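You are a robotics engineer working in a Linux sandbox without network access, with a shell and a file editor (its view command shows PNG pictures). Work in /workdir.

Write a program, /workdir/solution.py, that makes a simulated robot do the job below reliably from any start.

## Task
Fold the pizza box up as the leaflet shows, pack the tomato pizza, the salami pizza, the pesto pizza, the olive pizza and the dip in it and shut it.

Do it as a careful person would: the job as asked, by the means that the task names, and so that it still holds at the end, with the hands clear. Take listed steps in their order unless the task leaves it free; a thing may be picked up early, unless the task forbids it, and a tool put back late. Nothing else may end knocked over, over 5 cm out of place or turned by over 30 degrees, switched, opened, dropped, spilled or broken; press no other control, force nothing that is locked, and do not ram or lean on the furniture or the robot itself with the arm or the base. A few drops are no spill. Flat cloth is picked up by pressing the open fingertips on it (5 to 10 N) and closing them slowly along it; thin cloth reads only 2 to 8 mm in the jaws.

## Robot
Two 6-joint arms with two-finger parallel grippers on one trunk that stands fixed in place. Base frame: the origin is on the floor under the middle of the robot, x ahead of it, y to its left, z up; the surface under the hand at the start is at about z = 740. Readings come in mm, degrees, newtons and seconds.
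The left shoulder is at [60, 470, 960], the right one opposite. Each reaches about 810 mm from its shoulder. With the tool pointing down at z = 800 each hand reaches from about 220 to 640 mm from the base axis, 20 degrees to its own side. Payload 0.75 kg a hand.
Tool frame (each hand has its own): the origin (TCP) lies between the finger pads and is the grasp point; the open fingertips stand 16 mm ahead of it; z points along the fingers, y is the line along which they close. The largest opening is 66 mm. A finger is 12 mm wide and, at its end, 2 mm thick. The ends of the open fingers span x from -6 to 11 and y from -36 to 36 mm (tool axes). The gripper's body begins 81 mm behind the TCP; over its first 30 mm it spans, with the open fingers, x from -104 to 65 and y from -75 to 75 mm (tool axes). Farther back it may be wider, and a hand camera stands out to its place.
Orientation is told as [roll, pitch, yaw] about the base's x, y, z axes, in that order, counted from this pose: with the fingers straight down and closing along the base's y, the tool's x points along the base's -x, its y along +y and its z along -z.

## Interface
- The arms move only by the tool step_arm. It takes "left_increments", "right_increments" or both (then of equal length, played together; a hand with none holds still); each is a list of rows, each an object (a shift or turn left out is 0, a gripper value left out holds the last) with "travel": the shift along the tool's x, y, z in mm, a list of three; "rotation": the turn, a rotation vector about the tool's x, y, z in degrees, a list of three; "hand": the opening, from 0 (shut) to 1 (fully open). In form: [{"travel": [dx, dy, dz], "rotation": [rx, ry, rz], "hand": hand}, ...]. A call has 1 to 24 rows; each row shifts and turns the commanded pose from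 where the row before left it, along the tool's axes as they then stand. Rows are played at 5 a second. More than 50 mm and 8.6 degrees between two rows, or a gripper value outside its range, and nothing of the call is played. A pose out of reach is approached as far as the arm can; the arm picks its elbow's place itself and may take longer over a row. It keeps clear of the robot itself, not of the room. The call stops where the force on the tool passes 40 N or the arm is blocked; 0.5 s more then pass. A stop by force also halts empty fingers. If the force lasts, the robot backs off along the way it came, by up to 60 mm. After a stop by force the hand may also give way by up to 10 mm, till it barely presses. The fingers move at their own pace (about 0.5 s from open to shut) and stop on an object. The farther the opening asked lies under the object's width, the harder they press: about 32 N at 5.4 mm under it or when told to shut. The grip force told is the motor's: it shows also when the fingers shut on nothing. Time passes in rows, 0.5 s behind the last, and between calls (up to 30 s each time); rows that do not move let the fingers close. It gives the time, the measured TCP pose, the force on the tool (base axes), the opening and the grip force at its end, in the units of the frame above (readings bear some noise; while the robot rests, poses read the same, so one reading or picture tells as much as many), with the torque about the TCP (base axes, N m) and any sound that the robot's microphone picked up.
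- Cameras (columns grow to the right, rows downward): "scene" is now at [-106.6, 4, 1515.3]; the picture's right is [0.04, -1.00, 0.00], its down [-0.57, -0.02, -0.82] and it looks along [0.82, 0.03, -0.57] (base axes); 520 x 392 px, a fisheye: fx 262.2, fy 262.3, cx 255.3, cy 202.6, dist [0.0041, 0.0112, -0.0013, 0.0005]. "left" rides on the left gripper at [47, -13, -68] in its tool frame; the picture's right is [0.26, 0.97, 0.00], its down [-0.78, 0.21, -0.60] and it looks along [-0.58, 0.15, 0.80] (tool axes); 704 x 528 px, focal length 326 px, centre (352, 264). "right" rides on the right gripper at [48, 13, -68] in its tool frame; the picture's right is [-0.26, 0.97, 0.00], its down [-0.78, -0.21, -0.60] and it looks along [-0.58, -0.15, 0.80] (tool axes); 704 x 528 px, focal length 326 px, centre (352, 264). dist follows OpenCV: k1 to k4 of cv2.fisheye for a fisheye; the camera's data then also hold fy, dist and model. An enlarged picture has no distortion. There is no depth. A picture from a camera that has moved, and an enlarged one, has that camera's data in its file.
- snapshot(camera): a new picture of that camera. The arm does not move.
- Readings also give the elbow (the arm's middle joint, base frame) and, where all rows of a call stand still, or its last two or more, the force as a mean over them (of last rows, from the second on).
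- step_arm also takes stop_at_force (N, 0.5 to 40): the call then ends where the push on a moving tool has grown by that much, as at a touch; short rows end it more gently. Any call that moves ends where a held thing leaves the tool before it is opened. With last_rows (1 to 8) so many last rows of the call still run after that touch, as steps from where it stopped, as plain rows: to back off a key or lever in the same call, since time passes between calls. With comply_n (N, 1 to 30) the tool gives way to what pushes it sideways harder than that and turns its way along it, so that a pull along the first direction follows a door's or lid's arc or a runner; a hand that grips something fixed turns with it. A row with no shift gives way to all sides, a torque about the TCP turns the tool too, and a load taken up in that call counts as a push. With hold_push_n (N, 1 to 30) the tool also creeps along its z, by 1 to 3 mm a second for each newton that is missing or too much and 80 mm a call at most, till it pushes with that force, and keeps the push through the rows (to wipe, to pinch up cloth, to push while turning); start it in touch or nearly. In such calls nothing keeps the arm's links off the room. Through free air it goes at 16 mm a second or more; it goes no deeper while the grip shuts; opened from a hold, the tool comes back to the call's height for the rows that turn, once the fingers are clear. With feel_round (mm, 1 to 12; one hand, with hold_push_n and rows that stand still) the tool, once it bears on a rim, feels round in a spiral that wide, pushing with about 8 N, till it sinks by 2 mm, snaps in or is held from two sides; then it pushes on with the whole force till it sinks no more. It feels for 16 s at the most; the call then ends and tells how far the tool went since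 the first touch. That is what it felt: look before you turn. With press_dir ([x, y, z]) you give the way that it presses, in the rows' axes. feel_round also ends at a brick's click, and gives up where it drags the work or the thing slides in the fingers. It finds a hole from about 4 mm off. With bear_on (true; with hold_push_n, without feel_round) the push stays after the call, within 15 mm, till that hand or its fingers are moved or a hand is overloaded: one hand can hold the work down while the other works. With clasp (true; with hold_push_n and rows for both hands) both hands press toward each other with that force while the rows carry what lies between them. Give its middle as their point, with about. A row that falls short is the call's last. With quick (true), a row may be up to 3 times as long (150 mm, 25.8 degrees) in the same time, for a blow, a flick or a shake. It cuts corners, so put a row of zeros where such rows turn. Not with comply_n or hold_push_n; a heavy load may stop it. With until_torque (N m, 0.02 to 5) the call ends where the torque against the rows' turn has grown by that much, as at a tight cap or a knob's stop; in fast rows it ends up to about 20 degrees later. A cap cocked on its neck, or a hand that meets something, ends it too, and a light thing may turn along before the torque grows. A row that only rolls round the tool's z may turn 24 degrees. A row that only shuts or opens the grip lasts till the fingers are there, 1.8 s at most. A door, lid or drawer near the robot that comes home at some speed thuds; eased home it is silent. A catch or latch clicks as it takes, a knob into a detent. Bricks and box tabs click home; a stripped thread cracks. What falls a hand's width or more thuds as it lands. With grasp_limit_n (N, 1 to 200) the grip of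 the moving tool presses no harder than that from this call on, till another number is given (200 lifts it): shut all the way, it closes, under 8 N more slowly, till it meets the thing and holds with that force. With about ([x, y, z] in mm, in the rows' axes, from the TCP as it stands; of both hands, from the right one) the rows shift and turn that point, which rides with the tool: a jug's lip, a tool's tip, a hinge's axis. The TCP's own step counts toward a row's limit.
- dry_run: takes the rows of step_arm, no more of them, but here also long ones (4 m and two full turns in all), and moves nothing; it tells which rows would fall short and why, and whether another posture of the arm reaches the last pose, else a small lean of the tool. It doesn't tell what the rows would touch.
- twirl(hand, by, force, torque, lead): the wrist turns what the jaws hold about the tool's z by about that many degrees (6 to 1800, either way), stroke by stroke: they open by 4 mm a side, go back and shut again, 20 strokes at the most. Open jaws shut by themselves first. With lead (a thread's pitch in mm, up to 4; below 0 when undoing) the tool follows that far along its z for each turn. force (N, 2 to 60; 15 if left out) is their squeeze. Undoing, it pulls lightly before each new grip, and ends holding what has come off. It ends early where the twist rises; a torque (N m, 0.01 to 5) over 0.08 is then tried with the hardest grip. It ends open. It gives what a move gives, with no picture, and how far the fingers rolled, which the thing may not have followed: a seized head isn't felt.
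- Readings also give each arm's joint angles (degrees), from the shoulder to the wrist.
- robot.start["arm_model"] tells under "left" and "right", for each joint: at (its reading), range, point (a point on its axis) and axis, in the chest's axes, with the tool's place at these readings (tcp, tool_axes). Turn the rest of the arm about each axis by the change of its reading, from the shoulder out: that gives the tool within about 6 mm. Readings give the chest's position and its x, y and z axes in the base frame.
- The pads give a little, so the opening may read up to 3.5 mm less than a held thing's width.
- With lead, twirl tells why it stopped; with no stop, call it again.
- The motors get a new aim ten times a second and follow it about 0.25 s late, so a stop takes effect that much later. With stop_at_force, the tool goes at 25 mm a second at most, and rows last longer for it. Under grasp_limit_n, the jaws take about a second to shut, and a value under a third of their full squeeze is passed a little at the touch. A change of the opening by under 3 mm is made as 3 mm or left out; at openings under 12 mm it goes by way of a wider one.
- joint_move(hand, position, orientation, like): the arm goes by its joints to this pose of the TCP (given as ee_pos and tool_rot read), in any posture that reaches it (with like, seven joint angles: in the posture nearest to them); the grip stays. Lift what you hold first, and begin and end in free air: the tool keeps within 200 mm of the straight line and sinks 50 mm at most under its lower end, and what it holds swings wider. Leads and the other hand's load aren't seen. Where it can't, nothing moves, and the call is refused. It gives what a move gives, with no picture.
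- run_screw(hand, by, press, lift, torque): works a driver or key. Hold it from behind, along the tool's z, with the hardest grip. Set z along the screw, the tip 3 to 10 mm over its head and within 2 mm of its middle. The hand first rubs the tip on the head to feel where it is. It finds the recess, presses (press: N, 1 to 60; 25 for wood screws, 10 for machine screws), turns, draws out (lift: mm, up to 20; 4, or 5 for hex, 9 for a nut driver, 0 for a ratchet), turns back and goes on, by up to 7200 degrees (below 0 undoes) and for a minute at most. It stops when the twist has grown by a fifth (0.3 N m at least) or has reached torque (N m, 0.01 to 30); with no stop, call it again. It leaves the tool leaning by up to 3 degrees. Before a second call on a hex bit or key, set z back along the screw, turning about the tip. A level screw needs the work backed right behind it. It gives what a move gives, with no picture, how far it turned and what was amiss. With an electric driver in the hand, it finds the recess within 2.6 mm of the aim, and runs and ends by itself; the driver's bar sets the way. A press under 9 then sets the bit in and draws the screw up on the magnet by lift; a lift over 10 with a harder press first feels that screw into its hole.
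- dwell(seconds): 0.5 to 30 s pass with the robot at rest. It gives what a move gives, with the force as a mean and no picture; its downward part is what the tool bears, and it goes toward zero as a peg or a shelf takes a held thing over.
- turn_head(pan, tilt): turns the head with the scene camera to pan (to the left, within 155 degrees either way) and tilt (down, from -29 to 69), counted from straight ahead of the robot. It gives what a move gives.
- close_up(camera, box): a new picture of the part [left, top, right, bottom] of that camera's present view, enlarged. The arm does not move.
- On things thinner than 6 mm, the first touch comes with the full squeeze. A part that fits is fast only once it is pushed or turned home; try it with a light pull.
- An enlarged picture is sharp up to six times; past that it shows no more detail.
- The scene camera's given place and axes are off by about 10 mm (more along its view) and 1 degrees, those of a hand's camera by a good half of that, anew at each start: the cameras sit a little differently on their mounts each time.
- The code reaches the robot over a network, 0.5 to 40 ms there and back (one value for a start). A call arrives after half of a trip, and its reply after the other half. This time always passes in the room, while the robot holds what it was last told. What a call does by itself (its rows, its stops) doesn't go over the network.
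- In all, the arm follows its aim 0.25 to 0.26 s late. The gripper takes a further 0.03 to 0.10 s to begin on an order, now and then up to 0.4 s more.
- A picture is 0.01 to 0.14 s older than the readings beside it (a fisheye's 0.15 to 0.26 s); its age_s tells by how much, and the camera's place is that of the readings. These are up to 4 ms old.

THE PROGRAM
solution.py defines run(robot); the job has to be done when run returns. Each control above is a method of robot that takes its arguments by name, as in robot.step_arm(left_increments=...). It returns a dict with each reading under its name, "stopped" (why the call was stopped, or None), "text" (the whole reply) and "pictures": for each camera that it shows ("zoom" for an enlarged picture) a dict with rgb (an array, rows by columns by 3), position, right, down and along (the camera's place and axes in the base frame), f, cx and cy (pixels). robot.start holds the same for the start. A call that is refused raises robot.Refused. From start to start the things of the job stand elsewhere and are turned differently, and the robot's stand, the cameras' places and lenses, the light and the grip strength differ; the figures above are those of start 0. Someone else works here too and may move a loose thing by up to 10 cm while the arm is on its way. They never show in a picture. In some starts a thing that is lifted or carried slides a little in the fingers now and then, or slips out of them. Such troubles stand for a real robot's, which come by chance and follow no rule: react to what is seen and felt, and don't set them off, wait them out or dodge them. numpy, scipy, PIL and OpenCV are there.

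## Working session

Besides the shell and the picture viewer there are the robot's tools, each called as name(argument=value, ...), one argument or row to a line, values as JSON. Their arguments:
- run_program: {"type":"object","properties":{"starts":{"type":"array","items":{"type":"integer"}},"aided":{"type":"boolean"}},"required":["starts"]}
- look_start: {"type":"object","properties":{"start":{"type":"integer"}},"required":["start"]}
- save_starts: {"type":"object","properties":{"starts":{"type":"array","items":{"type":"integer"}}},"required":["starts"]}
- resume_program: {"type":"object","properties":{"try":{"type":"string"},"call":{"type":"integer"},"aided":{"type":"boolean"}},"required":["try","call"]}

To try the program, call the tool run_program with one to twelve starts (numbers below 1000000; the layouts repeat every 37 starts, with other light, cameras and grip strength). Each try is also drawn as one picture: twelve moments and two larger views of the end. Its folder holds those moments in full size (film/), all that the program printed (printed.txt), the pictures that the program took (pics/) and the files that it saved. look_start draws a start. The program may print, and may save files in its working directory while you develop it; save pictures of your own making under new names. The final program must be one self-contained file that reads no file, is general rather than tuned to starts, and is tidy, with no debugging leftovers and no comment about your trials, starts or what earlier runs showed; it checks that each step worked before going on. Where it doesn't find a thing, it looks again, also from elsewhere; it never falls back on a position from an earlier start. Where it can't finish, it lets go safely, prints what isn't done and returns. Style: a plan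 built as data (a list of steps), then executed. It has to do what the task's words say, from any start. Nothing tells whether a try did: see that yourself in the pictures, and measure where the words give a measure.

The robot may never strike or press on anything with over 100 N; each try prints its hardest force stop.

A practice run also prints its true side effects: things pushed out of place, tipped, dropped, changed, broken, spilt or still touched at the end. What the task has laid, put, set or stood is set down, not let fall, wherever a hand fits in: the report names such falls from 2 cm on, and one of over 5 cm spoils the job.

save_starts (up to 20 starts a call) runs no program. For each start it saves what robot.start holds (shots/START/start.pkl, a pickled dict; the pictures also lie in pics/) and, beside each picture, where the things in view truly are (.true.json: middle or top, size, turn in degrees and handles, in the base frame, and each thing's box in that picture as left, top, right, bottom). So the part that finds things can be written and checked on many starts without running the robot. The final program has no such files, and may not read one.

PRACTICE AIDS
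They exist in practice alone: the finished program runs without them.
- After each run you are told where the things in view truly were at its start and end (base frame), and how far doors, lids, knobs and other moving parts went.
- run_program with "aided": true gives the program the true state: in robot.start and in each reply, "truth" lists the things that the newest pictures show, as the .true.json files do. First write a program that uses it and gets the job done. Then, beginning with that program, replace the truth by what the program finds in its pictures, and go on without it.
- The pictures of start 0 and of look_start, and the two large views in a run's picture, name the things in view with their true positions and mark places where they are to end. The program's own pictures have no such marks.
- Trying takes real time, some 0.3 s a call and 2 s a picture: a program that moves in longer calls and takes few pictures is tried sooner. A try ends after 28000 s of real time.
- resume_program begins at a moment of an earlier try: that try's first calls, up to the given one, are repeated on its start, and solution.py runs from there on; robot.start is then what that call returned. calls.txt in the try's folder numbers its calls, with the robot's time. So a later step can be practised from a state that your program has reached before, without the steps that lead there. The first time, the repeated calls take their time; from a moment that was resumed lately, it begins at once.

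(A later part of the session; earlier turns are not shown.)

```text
truly, at the end (base frame, mm): pizza box middle [345.0, -48.0, 741.0], turned 4.0 degrees; pizza box wall top middle [352.0, -136.0, 792.0], turned to 83.7 degrees (shut 90.0, open 0.0); pizza box front wall middle [352.0, -139.0, 767.0], turned to 89.5 degrees (shut 90.0, open 0.0); pizza box left front ear middle [294.0, -140.0, 767.0], turned to 89.6 degrees (shut 90.0, open 0.0); pizza box inner wall middle [351.0, -132.0, 768.0], turned to 95.5 degrees (shut 90.0, open 0.0); pizza box lid flap middle [351.0, -128.0, 764.0], turned to 86.2 degrees (shut 90.0, open 0.0); battery barrel middle [298.0, -547.0, 783.0], turned -90.0 degrees; microphone handle middle [418.0, -557.0, 792.0], turned -90.0 degrees; pizza box lid middle [345.0, -41.0, 788.0], turned to 93.8 degrees (shut 90.0, open 0.0); pizza box left side middle [259.0, -54.0, 767.0], turned to 89.5 degrees (shut 90.0, open 0.0); pizza box left lid wing middle [264.0, -49.0, 769.0], turned to 92.0 degrees (shut 90.0, open 0.0); serving board middle [540.0, -143.0, 745.0], turned -86.0 degrees; pizza box right lid wing middle [424.0, -38.0, 769.0], turned to 97.3 degrees (shut 90.0, open 0.0); pizza box right side middle [432.0, -41.0, 767.0], turned to 89.6 degrees (shut 90.0, open 0.0); cell holder middle [298.0, -587.0, 753.0], turned -90.0 degrees; slim battery middle [298.0, -599.0, 769.0], turned -180.0 degrees
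truly, parts that move: pizza box inner wall turns from 90 (shut) to 0 (open) degrees: 0 at the start, 0 to 125 on the way, 95.5 at the end; pizza box wall top turns from 90 (shut) to 0 (open) degrees: -0 at the start, -0.1 to 84.8 on the way, 83.7 at the end; pizza box front wall turns from 90 (shut) to 0 (open) degrees: -0 at the start, -0.1 to 90.6 on the way, 89.5 at the end; pizza box left front ear turns from 90 (shut) to 0 (open) degrees: -0 at the start, -46.9 to 151.6 on the way, 89.6 at the end; pizza box right front ear turns from 90 (shut) to 0 (open) degrees: -0 at the start, -32.4 to 151.9 on the way, 89.6 at the end; pizza box left side turns from 90 (shut) to 0 (open) degrees: 0 at the start, 0 to 151.4 on the way, 89.5 at the end; pizza box right side turns from 90 (shut) to 0 (open) degrees: 0 at the start, 0 to 149.5 on the way, 89.6 at the end; pizza box lid flap turns from 90 (shut) to 0 (open) degrees: 0 at the start, -4.8 to 134.1 on the way, 86.2 at the end
raise the near side: stopped in row 2 (right hand): the force on the tool passed its limit at 40 N (the readings are from after the stop); the commanded pose is now the measured one
raise the near side: stopped in row 4 (right hand): the force on the tool passed its limit at 45 N (the readings are from after the stop); the commanded pose is now the measured one
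shut the box: the flap does not go in
calls 1094 first not done: None

start 19: the program ran to its end; ended at 1620 s after 951 calls; force stops 0; side effects: none; picture: runs/107_start19/film.png
truly, at the start (base frame, mm): pizza box middle [331.0, -119.0, 741.0], turned 13.0 degrees; tomato pizza middle [536.0, 141.0, 759.0], turned -84.0 degrees; pizza box inside top [331.0, -118.0, 743.0], turned 13.0 degrees; salami pizza middle [541.0, 43.0, 759.0], turned -89.0 degrees; pesto pizza middle [546.0, -55.0, 759.0], turned -85.0 degrees; olive pizza middle [550.0, -153.0, 759.0], turned -90.0 degrees; dip middle [555.0, -244.0, 763.0], turned -87.0 degrees; pizza box right lid wing middle [380.0, 129.0, 741.0], turned to 0.0 degrees (shut 90.0, open 0.0); pizza box lid middle [282.0, 104.0, 741.0], turned to 0.0 degrees (shut 90.0, open 0.0); pizza box right back ear middle [415.0, 18.0, 741.0], turned to 0.0 degrees (shut 90.0, open 0.0); pizza box back wall middle [306.0, -5.0, 741.0], turned to -0.0 degrees (shut 90.0, open 0.0); pizza box front wall middle [357.0, -233.0, 741.0], turned to -0.0 degrees (shut 90.0, open 0.0); pizza box wall top middle [363.0, -261.0, 741.0], turned to -0.0 degrees (shut 90.0, open 0.0); pizza box inner wall middle [369.0, -288.0, 741.0], turned to 0.0 degrees (shut 90.0, open 0.0); pizza box lid flap middle [259.0, 208.0, 741.0], turned to 0.0 degrees (shut 90.0, open 0.0); pizza box left front ear middle [248.0, -258.0, 741.0], turned to -0.0 degrees (shut 90.0, open 0.0)
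truly, at the end (base frame, mm): pizza box middle [305.0, 206.0, 741.0], turned -36.0 degrees; tomato pizza middle [367.0, 213.0, 752.0], turned -133.0 degrees; pizza box inside top [306.0, 207.0, 743.0], turned -36.0 degrees; salami pizza middle [297.0, 274.0, 752.0], turned -126.0 degrees; pesto pizza middle [229.0, 199.0, 752.0], turned -126.0 degrees; olive pizza middle [308.0, 143.0, 752.0], turned -126.0 degrees; dip middle [290.0, 205.0, 756.0], turned -93.0 degrees; pizza box lid flap middle [382.0, 310.0, 956.0], turned to 76.6 degrees (shut 90.0, open 0.0); pizza box left lid wing middle [310.0, 349.0, 869.0], turned to 92.9 degrees (shut 90.0, open 0.0); pizza box lid middle [387.0, 317.0, 863.0], turned to 37.0 degrees (shut 90.0, open 0.0); pizza box right lid wing middle [441.0, 254.0, 869.0], turned to 94.5 degrees (shut 90.0, open 0.0); battery barrel middle [298.0, -497.0, 783.0], turned -90.0 degrees; pizza box left back ear middle [311.0, 312.0, 767.0], turned to 88.6 degrees (shut 90.0, open 0.0); microphone handle middle [418.0, -507.0, 792.0], turned -90.0 degrees; pizza box back wall middle [370.0, 294.0, 760.0], turned to 45.8 degrees (shut 90.0, open 0.0); pizza box right back ear middle [406.0, 243.0, 767.0], turned to 88.8 degrees (shut 90.0, open 0.0)
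truly, parts that move: pizza box right lid wing turns from 90 (shut) to 0 (open) degrees: 0 at the start, -0.2 to 172 on the way, 94.5 at the end; pizza box lid turns from 90 (shut) to 0 (open) degrees: 0 at the start, -1.3 to 68.8 on the way, 37 at the end; pizza box right back ear turns from 90 (shut) to 0 (open) degrees: 0 at the start, -30.9 to 151.8 on the way, 88.8 at the end; pizza box back wall turns from 90 (shut) to 0 (open) degrees: -0 at the start, -0 to 90.6 on the way, 45.8 at the end; pizza box front wall turns from 90 (shut) to 0 (open) degrees: -0 at the start, -0.1 to 90.6 on the way, 89.5 at the end; pizza box wall top turns from 90 (shut) to 0 (open) degrees: -0 at the start, -0.1 to 84.3 on the way, 83.7 at the end; pizza box inner wall turns from 90 (shut) to 0 (open) degrees: 0 at the start, 0 to 127 on the way, 95.4 at the end; pizza box lid flap turns from 90 (shut) to 0 (open) degrees: 0 at the start, 0 to 132.8 on the way, 76.6 at the end
shut the box: the flap does not go in
shut the box: the box is not to be seen
calls 951 first not done: shut the box
```

```bash
cd /workdir && python3 fin.py 107 | cut -c1-330
```

```text
== 107_start2 raise the near side: stopped in row 4 (right hand): the force on the tool passed its limit at 41 N (the readings are from after the stop); the commanded pose is now the measured one / shut the box: the flap does not go in / shut the box: stopped in row 5 (left hand): the force on the tool passed its limit at 40 N (
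   repeats: raise far side x4, raise near side x4, square far side x2, square near side x3, shut box x4
   tom 45,53 z752 y0 t0 | sal -44,52 z752 y0 t0 | pes 44,-39 z752 y1 t0 | oli -45,-43 z752 y1 t0 | dip -4,4 z756 y31 t0
   ['1164 END fw=90 wt=83 iw=96 bw=85 lid=76 flap=33 fs=89 ffe=90 fbe=90 fwg=88 ns=90 nfe=90 nbe=90 nwg=90 box345,-67,741,3,0']
== 107_start6 shut the box: the flap does not go in / calls 1099 first not done: None
   repeats: raise far side x7, raise near side x4, square far side x3, square near side x3, fold in near wing x2, shut box x2
   tom 45,51 z752 y0 t0 | sal -44,51 z752 y0 t0 | pes 46,-40 z752 y0 t0 | oli -44,-45 z752 y1 t0 | dip -1,5 z756 y27 t0
   ['1099 END fw=90 wt=83 iw=96 bw=90 lid=92 flap=89 fs=89 ffe=90 fbe=90 fwg=88 ns=90 nfe=90 nbe=90 nwg=96 box344,-59,741,1,0']
== 107_start8 raise the near side: stopped in row 2 (right hand): the force on the tool passed its limit at 44 N (the readings are from after the stop); the commanded pose is now the measured one / shut the box: the flap does not go in / calls 1015 first not done: None
   repeats: raise far side x5, raise near side x4, square far side x2, square near side x2, fold in far wing x2, pack salami pizza x2, shut box x2
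   tom 45,52 z752 y1 t0 | sal -44,53 z752 y0 t0 | pes -44,-48 z752 y0 t0 | oli 45,-44 z752 y0 t0 | dip -1,3 z756 y85 t0
   ['1015 END fw=90 wt=82 iw=98 bw=87 lid=94 flap=86 fs=90 ffe=90 fbe=90 fwg=102 ns=89 nfe=90 nbe=89 nwg=92 box350,-67,741,2,0']
== 107_start13 shut the box: the flap does not go in / calls 1022 first not done: None
   repeats: raise far side x5, raise near side x3, square far side x2, square near side x2, fold in far wing x2, pack pesto pizza x2, shut box x2
   tom 46,52 z752 y0 t0 | sal -43,52 z752 y0 t0 | pes 45,-43 z752 y0 t0 | oli -43,-45 z752 y1 t0 | dip 1,5 z756 y32 t0
   ['1022 END fw=90 wt=84 iw=95 bw=88 lid=94 flap=86 fs=90 ffe=90 fbe=91 fwg=92 ns=89 nfe=90 nbe=90 nwg=90 box349,-68,741,0,0']
== 107_start14 raise the near side: stopped in row 4 (right hand): the force on the tool passed its limit at 42 N (the readings are from after the stop); the commanded pose is now the measured one / raise the near side: stopped in row 4 (right hand): the force on the tool passed its limit at 42 N (the readings are from after the
   repeats: raise far side x4, raise near side x5, square far side x2, square near side x2, fold in far wing x2, pack salami pizza x2, pack pesto pizza x2, shut box x3
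   tom 44,56 z752 y0 t0 | sal -44,50 z752 y0 t0 | pes 44,-42 z752 y1 t0 | oli -42,-44 z752 y0 t0 | dip 0,6 z756 y28 t0
   ['1175 END fw=90 wt=81 iw=98 bw=48 lid=39 flap=82 fs=89 ffe=90 fbe=89 fwg=95 ns=89 nfe=90 nbe=89 nwg=95 box299,147,741,-22,0']
== 107_start15 raise the far side: stopped in row 3 (right hand): the force on the tool passed its limit at 40 N (the readings are from after the stop); the commanded pose is now the measured one / shut the box: the flap does not go in / calls 972 first not done: None
   repeats: raise far side x5, raise near side x3, square far side x2, square near side x2, fold in near wing x2, shut box x2
   tom 42,52 z752 y1 t0 | sal -45,53 z752 y0 t0 | pes 46,-45 z752 y1 t0 | oli -44,-46 z752 y2 t0 | dip -1,2 z756 y74 t0
   ['972 END fw=90 wt=82 iw=97 bw=90 lid=92 flap=88 fs=89 ffe=90 fbe=90 fwg=90 ns=90 nfe=90 nbe=90 nwg=93 box346,-69,741,2,0']
== 107_start16 shut the box: the flap does not go in / shut the box: the box is not to be seen / calls 1054 first not done: shut the box
   repeats: raise far side x4, raise near side x3, square far side x2, square near side x2, fold in near wing x3
   tom 45,53 z752 y-1 t0 | sal -42,53 z752 y-1 t0 | pes 43,-42 z752 y-1 t0 | oli -44,-42 z752 y1 t0 | dip -1,5 z756 y59 t0
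   ['1054 END fw=89 wt=86 iw=93 bw=49 lid=38 flap=75 fs=90 ffe=90 fbe=88 fwg=94 ns=90 nfe=90 nbe=89 nwg=94 box304,177,741,-29,0']
== 107_start17 shut the box: the flap does not go in / calls 954 first not done: None
   repeats: raise far side x4, raise near side x3, square far side x2, square near side x4, fold in far wing x2, shut box x2
   tom 45,51 z752 y1 t0 | sal -44,-43 z752 y3 t0 | pes 43,-44 z752 y0 t0 | oli -45,48 z752 y-1 t0 | dip -1,4 z756 y-88 t0
   ['954 END fw=90 wt=84 iw=95 bw=87 lid=92 flap=87 fs=90 ffe=90 fbe=90 fwg=96 ns=90 nfe=90 nbe=90 nwg=88 box334,-62,741,2,0']
== 107_start18 raise the near side: stopped in row 2 (right hand): the force on the tool passed its limit at 40 N (the readings are from after the stop); the commanded pose is now the measured one / raise the near side: stopped in row 4 (right hand): the force on the tool passed its limit at 45 N (the readings are from after the
   repeats: raise far side x4, raise near side x4, square far side x2, square near side x2, fold in far wing x2, shut box x4
   tom 44,51 z752 y1 t0 | sal -44,-46 z752 y0 t0 | pes 44,-44 z752 y-1 t0 | oli -45,51 z752 y0 t0 | dip -3,3 z756 y-25 t0
   ['1094 END fw=90 wt=84 iw=96 bw=88 lid=94 flap=86 fs=90 ffe=90 fbe=90 fwg=97 ns=89 nfe=90 nbe=90 nwg=92 box345,-48,741,4,0']
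== 107_start19 shut the box: the flap does not go in / shut the box: the box is not to be seen / calls 951 first not done: shut the box
   repeats: raise far side x4, raise near side x3, square far side x2, square near side x2, fold in far wing x2, fold in near wing x2
   tom 45,51 z752 y1 t0 | sal -44,53 z752 y-1 t0 | pes -45,-48 z752 y1 t0 | oli 44,-44 z752 y0 t0 | dip -1,3 z756 y39 t0
   ['951 END fw=90 wt=84 iw=95 bw=46 lid=37 flap=77 fs=89 ffe=90 fbe=89 fwg=94 ns=90 nfe=90 nbe=89 nwg=93 box305,206,741,-36,0']
```

```bash
cd /workdir; cat > sh.sh <<'EOF'
#!/bin/bash
# sh.sh RUN START [n] : the shutting part of the log
f=$(ls -d /workdir/runs/$(printf %03d $1)_start$2/ | head -1)log.txt
sed -n '/ATTEMPT shut/,$p' $f | grep -v "^[0-9]* \(travel\|withdraw\|settle\|turn_head\)" | sed -E 's/ (tom|sal|pes|oli|dip)[-0-9,]+//g; s/ w[0-9.]+ g[0-9.]+//g; s/ (fw|wt|iw|ffe|fbe|nfe|nbe|fs|ns)=[0-9.]+(\([0-9]+\))?//g; s/, the commanded.*//' | cut -c1-${W:-150} | head -${3:-30}
EOF
chmod +x sh.sh; ./sh.sh 107 19 26; ./sh.sh 107 17 44
```

```text
898 ==== ATTEMPT shut the box bw=35 flap=47 fwg=95 nwg=93 box341,-35,741,3,0
901 LOOK [338.8 -34.2 740. ] 3.6 d[-2.2  0.8] 0.6 m342/0 rms0.32 bw=31.7(35) lid=2.9(-1)
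902 swing_lid r:e[-0.4  0.1  0.1] F[-2. -2. 15.] 
903 swing_lid l:e[-0.9  1.1  2.3] F[-2.  1.  2.]  
907 swing_lid l:e[-2.3  1.   0.3] F[-2.  3.  2.] bw=89 lid=5 
908 swing_lid l:e[2.  1.2 0.1] F[1. 2. 2.] bw=90 lid=63 
909 swing_lid r:e[3.3 1.9 0.2] F[ 2.  2. -2.] 
910 turn_flap_in r:e[ 2.2 -0.2 -1.3] F[-1. -1. -2.] box341,-36,741,3,0 
912 turn_flap_in l:e[ 1.5 -1.7  2.9] F[ 1.  1. -0.] r:e[ 1.2 -0.2 -0.1] F[-2. -3.  1.] lid=62 flap=60 box341,-37,741,3,0 
913 turn_flap_in l:e[ 1.7 -2.3  4.1] F[1. 4. 1.] r:e[ 1.  -2.1 -0.5] F[-1. -5.  1.] lid=60 flap=89 
914 turn_flap_in l:e[ 1.5 -1.5  4.5] F[-2.  4.  4.] r:e[ 1.1  0.1 -0.1] F[ 1. -3.  2.] bw=89 lid=65 flap=94 
915 tuck_flap l:e[ 1.4 -1.1  4.4] F[-3.  4. 15.] lid=68 flap=98 
916 tuck_flap l:e[ 4.4  9.9 -4.2] F[-4. 17. 10.] bw=90 lid=67 flap=124 box344,-57,741,3,0 
917 lower_lid l:e[4.8 9.6 0. ] F[-6. 20. 14.] box345,-58,741,3,0 
918 lower_lid l:e[6.  8.3 4. ] F[-6. 21. 18.] flap=132 box346,-60,741,3,0 
919 lower_lid l:e[6.  8.4 5.4] F[-5. 20. 19.] 
920 lower_lid l:e[5.9 8.1 5.1] F[-7. 23. 23.] lid=68 
921 lower_lid l:e[6.1 7.1 5. ] F[-7. 25. 26.] box346,-61,741,3,0 
922 back_out l:e[-1.2  2.3  1.1] F[ 0.  0. -2.] bw=81 lid=55 flap=79 box346,-62,741,2,0 
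923 back_out r:e[ 1.1 -0.4  1.8] F[ 3.  1. -2.] bw=73 lid=52 flap=77 box347,-61,742,3,0 
951 END bw=46 lid=37 flap=77 fwg=94 nwg=93 box305,206,741,-36,0
895 ==== ATTEMPT shut the box bw=34 flap=47 fwg=97 nwg=87 box328,-33,741,3,0
898 LOOK [339.3 -33.9 740. ] 3.3 d[11.3 -0.9] 0.3 m334/0 rms0.31 bw=31.5(34) lid=2.9(-1)
899 swing_lid r:e[-1.6  1.   0.6] F[-1. -2. 17.] 
900 swing_lid l:e[0.7 0.9 0.5] F[-2.  0.  2.]  
901 swing_lid l:e[ 0.2  1.4 -0.1] F[-2.  3.  2.] bw=89 lid=5 
902 swing_lid l:e[2.2 1.2 1.9] F[-2.  4.  2.] bw=90 lid=62 
903 swing_lid r:e[ 0.3  2.3 -0.2] F[ 2.  3. -2.] box328,-34,741,3,0 
904 turn_flap_in r:e[-0.1  0.1 -1. ] F[-0.  0. -1.] 
905 turn_flap_in l:e[ 2.3 -0.3  2.6] F[0. 5. 3.] r:e[-1.1  0.5 -0.1] F[-2. -4.  1.] flap=58 
906 turn_flap_in l:e[ 2.6 -1.1  4. ] F[-1.  7.  2.] r:e[-0.9 -0.3 -0. ] F[-2. -5. -0.] lid=59 flap=92 box328,-36,741,3,0 
907 turn_flap_in l:e[ 2.4 -0.7  4.8] F[-1.  5.  6.] r:e[-1.3  1.5  0.9] F[ 0. -2.  0.] lid=63 flap=97 
908 tuck_flap l:e[ 2.4 -0.7  4.9] F[-2.  7. 16.] lid=67 flap=100 
909 tuck_flap l:e[ 6.9  9.7 -4. ] F[-2. 15.  8.] flap=124 box333,-56,741,2,0 
910 lower_lid l:e[ 7.2  9.5 -0. ] F[-4. 19. 14.] flap=126 
911 lower_lid l:e[7.6 8.9 4.7] F[-6. 23. 18.] lid=68 flap=131 box333,-58,741,2,0 
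912 lower_lid l:e[7.7 9.1 6.1] F[-6. 22. 19.] 
913 lower_lid l:e[7.8 8.9 5.6] F[-6. 23. 23.] 
914 lower_lid l:e[7.8 8.7 5.4] F[-6. 23. 27.] 
915 back_out l:e[ 0.1  0.1 -0.9] F[-0.  0. -2.] bw=82 lid=54 flap=77 
916 back_out r:e[-1.6  1.1 -1. ] F[ 3.  2. -2.] bw=76 lid=55 flap=76 
923 LOOK [343.2 -53.6 740. ] 0.8 d[10.2  4.4] -1.2 m207/4 rms0.45 bw=60.5(49) lid=25.6(39) flap=86.4(76)
923 ==== RESULT 895 shut the box bw=60(49) lid=26(39) flap=86(76)  t2960
923 ==== ATTEMPT shut the box bw=49 lid=39 flap=76 fwg=97 nwg=87 box333,-58,741,2,0
927 LOOK [344.4 -56.2 740. ] 2.3 d[11.4  1.8] 0.3 m177/0 rms0.34 bw=59.9(49) lid=25.4(39) flap=86.5(76)
928 swing_lid r:e[-0.   2.2  1. ] F[ 0.  2. 14.] 
929 swing_lid l:e[-0.2  1.7  0.7] F[-2.  2.  1.]  
931 swing_lid l:e[0.8 0.7 1.5] F[-2.  3.  2.] bw=74 lid=54 
932 swing_lid l:e[ 2.  -3.2 13.3] F[-5.  8. 15.] bw=91 lid=51 box334,-58,741,2,0 
933 swing_lid r:e[-0.5  2.3 -0.3] F[ 3.  2. -3.] box334,-59,741,2,0 
934 turn_flap_in r:e[-0.9  0.3 -0.4] F[-1.  0. -2.] 
935 turn_flap_in l:e[ 2.2 -3.7 13.1] F[-4.  7. 13.] r:e[-1.2  0.9  0.4] F[-1. -3.  0.] 
936 turn_flap_in l:e[ 1.8 -3.4  9.6] F[-1.  3.  5.] r:e[-1.3 -0.3 -0.5] F[-1. -4.  1.] lid=54 flap=78 
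937 turn_flap_in l:e[ 2.  -3.8 10.3] F[-2.  4.  8.] r:e[-0.7 -0.2 -0.5] F[ 0. -1.  1.] lid=58 flap=84 
938 tuck_flap l:e[ 1.  -0.1  0.2] F[-0.  2.  9.] flap=101 
939 tuck_flap l:e[-2.1  3.3 -9.5] F[-2.  6.  3.] lid=77 flap=110 box334,-62,741,2,0 
940 lower_lid l:e[-1.9  2.9 -5.5] F[-4.  9.  5.]  
941 tuck_flap l:e[-0.3  1.3  0.9] F[-4. 11.  6.]  
942 tuck_flap r:e[-0.9  1.4 -0.1] F[ 2.  1. -2.] bw=90 lid=82 flap=95 
943 tuck_flap r:e[-1.   1.1 -0.4] F[ 2.  2. -1.]  
944 lower_lid l:e[-1.1  0.6 -3.9] F[-2.  6.  1.] lid=86 flap=93 
945 lower_lid l:e[-1.3  1.  -5. ] F[-2.  7.  2.] lid=92 nwg=88 
946 shut  
947 unpin l:e[  0.1   0.2 -10.5] F[ 0. -1. -1.] bw=87 flap=87 
954 LOOK [345.2 -61.9 740. ] 2.0 d[11.2  0.1] -0.0 m324/0 rms0.36 bw=89.5(87) lid=89.0(92) flap=89.5(87)
```

```bash
cd /workdir && ls && wc -l src/*.py && cat src/h_shutting.py
```

```text
build.py
cal0.pkl
cal0b.pkl
cal1.py
cal2.py
cal3.py
cal4.py
ck
design.py
dev
e1.py
e10.py
e2.py
e3.py
e4.py
e5.py
e6.py
e7.py
e8.py
e9.py
ed.py
fd.py
fin.py
fr.py
fr2.py
geo.py
gv.py
hook_food.py
hook_id.py
hook_lean.py
hook_stuck.py
last.sh
lay.py
lg.sh
lib0.py
m.png
m10.png
m11.png
m2.png
m9.png
mock.py
mont.py
mosaic.npy
pics
poses20.npy
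rect.py
runs
sh.sh
shots
solution.py
src
st.py
start0
summ.py
sv.py
t1.py
t10.py
t11.py
t12.py
t13.py
t14.py
t15.py
t16.py
t17.py
t18.py
t19.py
t2.py
t20.py
t21.py
t22.py
t23.py
t24.py
t25.py
t26.py
t27.py
t28.py
t29.py
t3.py
t30.py
t31.py
t32.py
t33.py
t34.py
t4.py
t5.py
t6.py
t7.py
t8.py
t9.py
vt.py
   212 src/a_geometry.py
   190 src/b_servo.py
   395 src/c_vision.py
   334 src/d_cell.py
   489 src/e_folding.py
   125 src/f_lid.py
   266 src/g_packing.py
   114 src/h_shutting.py
   103 src/z_plan.py
  2228 total
from g_packing import *


# ---------------------------------------------------------------------------- shutting

ASTRIDE = 54  # the opening that spans the lid's crease
LEVER = 90  # how far from that crease the lid is pressed down
AJAR = 155  # the lid's slope while the flap is turned in
TUCKED = 167.5  # from this slope on the flap's edge is lower than the front wall's top


def slope_of_lid(cell):
    return cell.box.angles['back wall'] + cell.box.angles['lid']


def is_shut(cell):
    return slope_of_lid(cell) > 177


def behind_lid(cell, slope, d=-1):
    """The left hand with a fingertip on the outside of the lid. Once that leans over the box, the other backs the back wall."""
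    slopes = [40, 60, 88, 112, 140, 155, 180]
    s, lean = np.interp(slope, slopes, [160, 130, 100, 45, 45, 45, 45]), np.interp(slope, slopes, [75, 68, 58, 51, 51, 38, 19])
    return in_profile(cell, lid_point(min(slope - cell.box.angles['lid'], 90), slope, s, d), lean, -ASTRIDE / 2)


def on_lid(cell, slope, s=LEVER):
    """The left hand with one fingertip on the lid and the other just clear of it."""
    return in_profile(cell, lid_point(90, slope, s), 175 - slope, -ASTRIDE / 2)


def bearing(cell, T, down):
    return Row(T, None, cell.box.frame[:3, :3] @ [0, -2.5, -down])


def lower_lid(cell, stages, enough):
    """The left hand goes down in stages (slope, push) till the lid is low enough. Returns the slope that it feels."""
    for slope, down in stages:
        cell.play({'left': [bearing(cell, on_lid(cell, slope - less), down) for less in (1.5, 0)]})
        felt = slope - np.degrees(cell.arms['left'].error()[2] / LEVER)
        if felt > enough:
            break
    return felt


def shoehorn(cell, point):
    return in_profile(cell, point, -32, 1.5)


def flap_edge(slope, flap):
    """Where the right fingertips are when the flap's edge rides on them."""
    return flap_point(90, slope, flap, 41.5) + [2, -14]


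def on_front_wall(cell):
    return in_profile(cell, (-89, 53), -45)


def shutting_needs(cell):
    return [('left', [behind_lid(cell, slope) for slope in span(slope_of_lid(cell), 164, 20)] + [on_lid(cell, 181)], ASTRIDE),
            ('right', [on_front_wall(cell), shoehorn(cell, flap_edge(AJAR, 45))], 0)]


def swing_lid(cell):
    """The right hand holds the front wall down while the left brings the lid over, its wings inside the side walls."""
    start, end = slope_of_lid(cell), np.clip(slope_of_lid(cell), AJAR, 161)
    cell.travel('left', back(behind_lid(cell, start, -12), 50), ASTRIDE)
    cell.travel('right', up(on_front_wall(cell), 50), 0)
    cell.confirm()
    cell.play({'right': landing(cell, 'right', on_front_wall(cell), 12)})
    cell.move('left', [behind_lid(cell, start, -12)], within=1.5)
    for part in np.array_split(span(start, end, 3), 2):
        cell.move('left', [behind_lid(cell, slope) for slope in part], mm=12)
    cell.box = cell.box.folded({'back wall': 90, 'lid': end - 90})
    cell.move('right', [up(on_front_wall(cell), 6), in_profile(cell, (-128, 65), -40)])


def turn_flap_in(cell):
    """The right fingers turn the flap in and come to stand over the inner edge of the front wall, like a shoehorn."""
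    along, slope, flap = cell.box.frame[:3, 1], slope_of_lid(cell), cell.box.angles['flap']
    cell.move('right', [shoehorn(cell, flap_edge(slope, flap) - [12, 0])], within=1.5)
    for part in np.array_split(span(flap, 100, 5), 2):
        pushes = [min((angle - flap) / 10, 3) * along for angle in part]
        cell.play({'right': [Row(shoehorn(cell, flap_edge(slope, angle)), None, push) for angle, push in zip(part, pushes)],
                   'left': [Row(behind_lid(cell, slope), None, -push) for push in pushes]})
    cell.play({'right': [Row(shoehorn(cell, point)) for point in np.linspace(flap_edge(slope, 100), (-77, 57), 4)[1:]],
               'left': [Row(behind_lid(cell, angle)) for angle in np.linspace(slope, 160, 4)[1:]]})


def tuck_flap(cell):
    """The left fingertip slides out along the lid for leverage and lowers it, so that the flap runs down the right fingers."""
    cell.play({'left': [bearing(cell, behind_lid(cell, 162), 6), bearing(cell, behind_lid(cell, 164), 10)]})
    cell.play({'left': [bearing(cell, on_lid(cell, 163, s), np.interp(s, [45, LEVER], [10, 6])) for s in span(45, LEVER, 9)]})
    if lower_lid(cell, [(166, 6), (169, 6), (170, 9), (170, 13), (170, 17)], TUCKED + 1) < TUCKED:
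        raise Trouble('the flap does not go in')
    cell.play({'left': [bearing(cell, on_lid(cell, 170), 4)]})
    cell.move('right', [shoehorn(cell, (-95, 60))], mm=6)
    cell.move('right', [in_profile(cell, (-125, 100), -30)])


def shut(cell):
    """Swings the lid over and tucks its flap in, unless that is done, and presses it home."""
    if slope_of_lid(cell) < TUCKED:
        swing_lid(cell)
        turn_flap_in(cell)
        tuck_flap(cell)
    else:
        cell.travel('left', up(on_lid(cell, slope_of_lid(cell)), 50), ASTRIDE)
        cell.confirm()
        cell.move('left', [up(on_lid(cell, slope_of_lid(cell)), 4)], within=1.5)
    slope = lower_lid(cell, [(175, 4), (179, 5), (181, 7), (181, 11), (181, 15)], 179.8)
    cell.box = cell.box.folded({'back wall': 88, 'lid': slope - 88, 'flap': 87})
    cell.wait(6)
    unpin(cell, 'left')
```

```bash
cd /workdir && cat src/z_plan.py && cat build.py && cat sh.sh lg.sh
```

```text
from h_shutting import *


# ---------------------------------------------------------------------------- the plan

# A step is tried until `done`, at most `tries` times. Before each go the box is put in `place`; after it,
# the creases in `watch` are measured, group by group, within the ranges given, and `check` looks at the rest.
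Step = namedtuple('Step', 'name done act place watch tries check', defaults=(None, (), 4, None))


def reached(least, *creases):
    return lambda cell: sum(cell.box.angles[name] for name in creases) >= least


def central(needs):
    return Place(358, -32, 2, 30, needs)


def side_steps():
    sides = {'far': FAR_SIDE, 'near': NEAR_SIDE}
    for side, hinge in sides.items():
        yield Step(f'raise the {side} side', reached(56, side + ' side'), partial(lift_panel, hinge),
                   central(partial(lifting_needs, hinge)), [{side + ' side': (0, 95)}], 9)
    for side, hinge in sides.items():
        watch = [{side + ' side': (45, 110)}] + [{f'{side} {end} ear': (-60, 10)} for end in ('front', 'back')]
        yield Step(f'square the {side} side', reached(87, side + ' side'), partial(square_side, hinge),
                   central(partial(squaring_needs, hinge)), watch, 6)
    for end, side in product(('front', 'back'), sides):
        name = f'{side} {end} ear'
        yield Step(f'fold in the {name}', reached(86.5, name), partial(fold_ear, side, end),
                   central(partial(ear_needs, side, end)), [{side + ' side': (75, 105)}, {name: (-60, 115)}])


def front_steps():
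    walls = [{'front wall': (0, 100)}, {'wall top': (0, 100), 'inner wall': (0, 115)}]
    yield Step('lift the inner wall', reached(14, *INNER_WALL.creases), partial(lift_panel, INNER_WALL),
               central(partial(lifting_needs, INNER_WALL)), [{'inner wall': (0, 70)}], 6)
    yield Step('raise the front wall', reached(38, 'front wall'), raise_front_wall,
               central(raising_needs), [{'front wall': (0, 80), 'inner wall': (0, 60)}])
    yield Step('roll the inner wall in and lock its tabs', locked, lock_front_wall, central(rolling_needs), walls, 5)


def lid_steps():
    lid = {'back wall': (0, 100), 'lid': (-20, 40)}
    yield Step('lift the flap', reached(18, 'flap'), partial(lift_panel, FLAP),
               Place(358, -128, 2, 12, partial(lifting_needs, FLAP)), [{'flap': (0, 70)}], 6)
    yield Step('raise the back wall and the lid', reached(24, 'back wall'), raise_lid, central(lid_needs), [lid, {'flap': (0, 70)}])
    for side, yaw in (('far', 0), ('near', -10)):
        yield Step(f'fold in the {side} wing', reached(87, side + ' wing'), partial(fold_wing, side), Place(358, -32, yaw, 30, partial(wing_needs, side)),
                   [{'back wall': (15, 80)}, {side + ' wing': (-10, 115)}, {'flap': (-15, 45)}], 6)
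    yield Step('fold the flap', reached(38, 'flap'), fold_flap, Place(358, -32, -4, 30, flap_needs), [{'back wall': (15, 80)}, {'flap': (-15, 90)}])


def all_packed(names, cell):
    return all(packed(cell, name) for name in names)


def packing_steps():
    place = Place(338, -35, 4, 25, lambda cell: [])
    yield Step('find the food', lambda cell: len(cell.food) == len(FOOD), lambda cell: None, place, check=find_food)
    for i, name in enumerate(FOOD):
        names = list(FOOD)[:i + 1]
        yield Step(f'pack the {name}', partial(all_packed, names), partial(pack, names), place, tries=7, check=find_food)


PLAN = [Step('find the blank and learn the robot\'s errors', lambda cell: cell.board is not None, Cell.calibrate, tries=3),
        *side_steps(), *front_steps(), *lid_steps(), *packing_steps(),
        Step('shut the box', is_shut, shut, Place(338, -35, 4, 30, shutting_needs), [{'back wall': (25, 95), 'lid': (-5, 100)}, {'flap': (20, 100)}])]


def attempt(cell, step):
    """One go at a step, and a look at what came of it."""
    cell.felt = ()
    try:
        if step.place:
            put_in_place(cell, step.place)
        step.act(cell)
        cell.withdraw(*SIDE)
    except Trouble as trouble:
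        print(f'{step.name}: {trouble}')
        cell.recover()
    if cell.board:
        cell.look(step.watch, SIDE)
    if step.check:
        step.check(cell)


def carry_out(cell, step):
    for _ in range(step.tries):
        if not step.done(cell):
            attempt(cell, step)
    return step.done(cell)


def run(robot):
    cell, to_do = Cell(robot), list(PLAN)
    try:
        while to_do and carry_out(cell, to_do[0]):
            to_do.pop(0)
    except Trouble as trouble:
        print(f'{to_do[0].name}: {trouble}')
        cell.recover()
    print('Not done: ' + '; '.join(step.name for step in to_do) if to_do else 'The box is folded, packed and shut.')
#!/usr/bin/env python3
"""build.py final | build.py [stop=NAME] [resume=RUN:START:CALL] [hook=FILE]"""
import sys,glob,re
opt=dict(a.split('=',1) if '=' in a else (a,1) for a in sys.argv[1:])
parts=[re.sub(r'^from [a-z]_\w+ import \*\n','',open(f).read(),flags=re.M).strip('\n') for f in sorted(glob.glob('/workdir/src/*.py'))]
s='\n\n\n'.join(parts)+'\n'
if 'final' not in opt:
    ck=None
    if 'resume' in opt:
        r,st,c=opt['resume'].split(':'); ck=glob.glob(f'/workdir/runs/{int(r):03d}_start{st}/ck_{c}.pkl')[0]; print(ck)
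    s+=open('/workdir/dev/footer.py').read()+f"STOP_AT = {opt.get('stop')!r}\nRESUME = {ck!r}\nMAX_TRIES = {opt.get('tries', 9)}\n"
    if 'hook' in opt: s+=open(opt['hook']).read()
open('/workdir/solution.py','w').write(s); compile(s,'solution.py','exec'); print(len(s.split('\n')),'lines')
#!/bin/bash
# sh.sh RUN START [n] : the shutting part of the log
f=$(ls -d /workdir/runs/$(printf %03d $1)_start$2/ | head -1)log.txt
sed -n '/ATTEMPT shut/,$p' $f | grep -v "^[0-9]* \(travel\|withdraw\|settle\|turn_head\)" | sed -E 's/ (tom|sal|pes|oli|dip)[-0-9,]+//g; s/ w[0-9.]+ g[0-9.]+//g; s/ (fw|wt|iw|ffe|fbe|nfe|nbe|fs|ns)=[0-9.]+(\([0-9]+\))?//g; s/, the commanded.*//' | cut -c1-${W:-150} | head -${3:-30}
#!/bin/bash
# lg.sh RUN START [pattern] : the log without travel lines
f=$(ls -d /workdir/runs/$(printf %03d $1)_start$2*/ | head -1)log.txt
if [ -z "$3" ]; then grep -v "^[0-9]* \(travel\|withdraw\|settle\|turn_head\)" $f | cut -c1-${W:-140}; else grep "$3" $f | cut -c1-${W:-140}; fi
```

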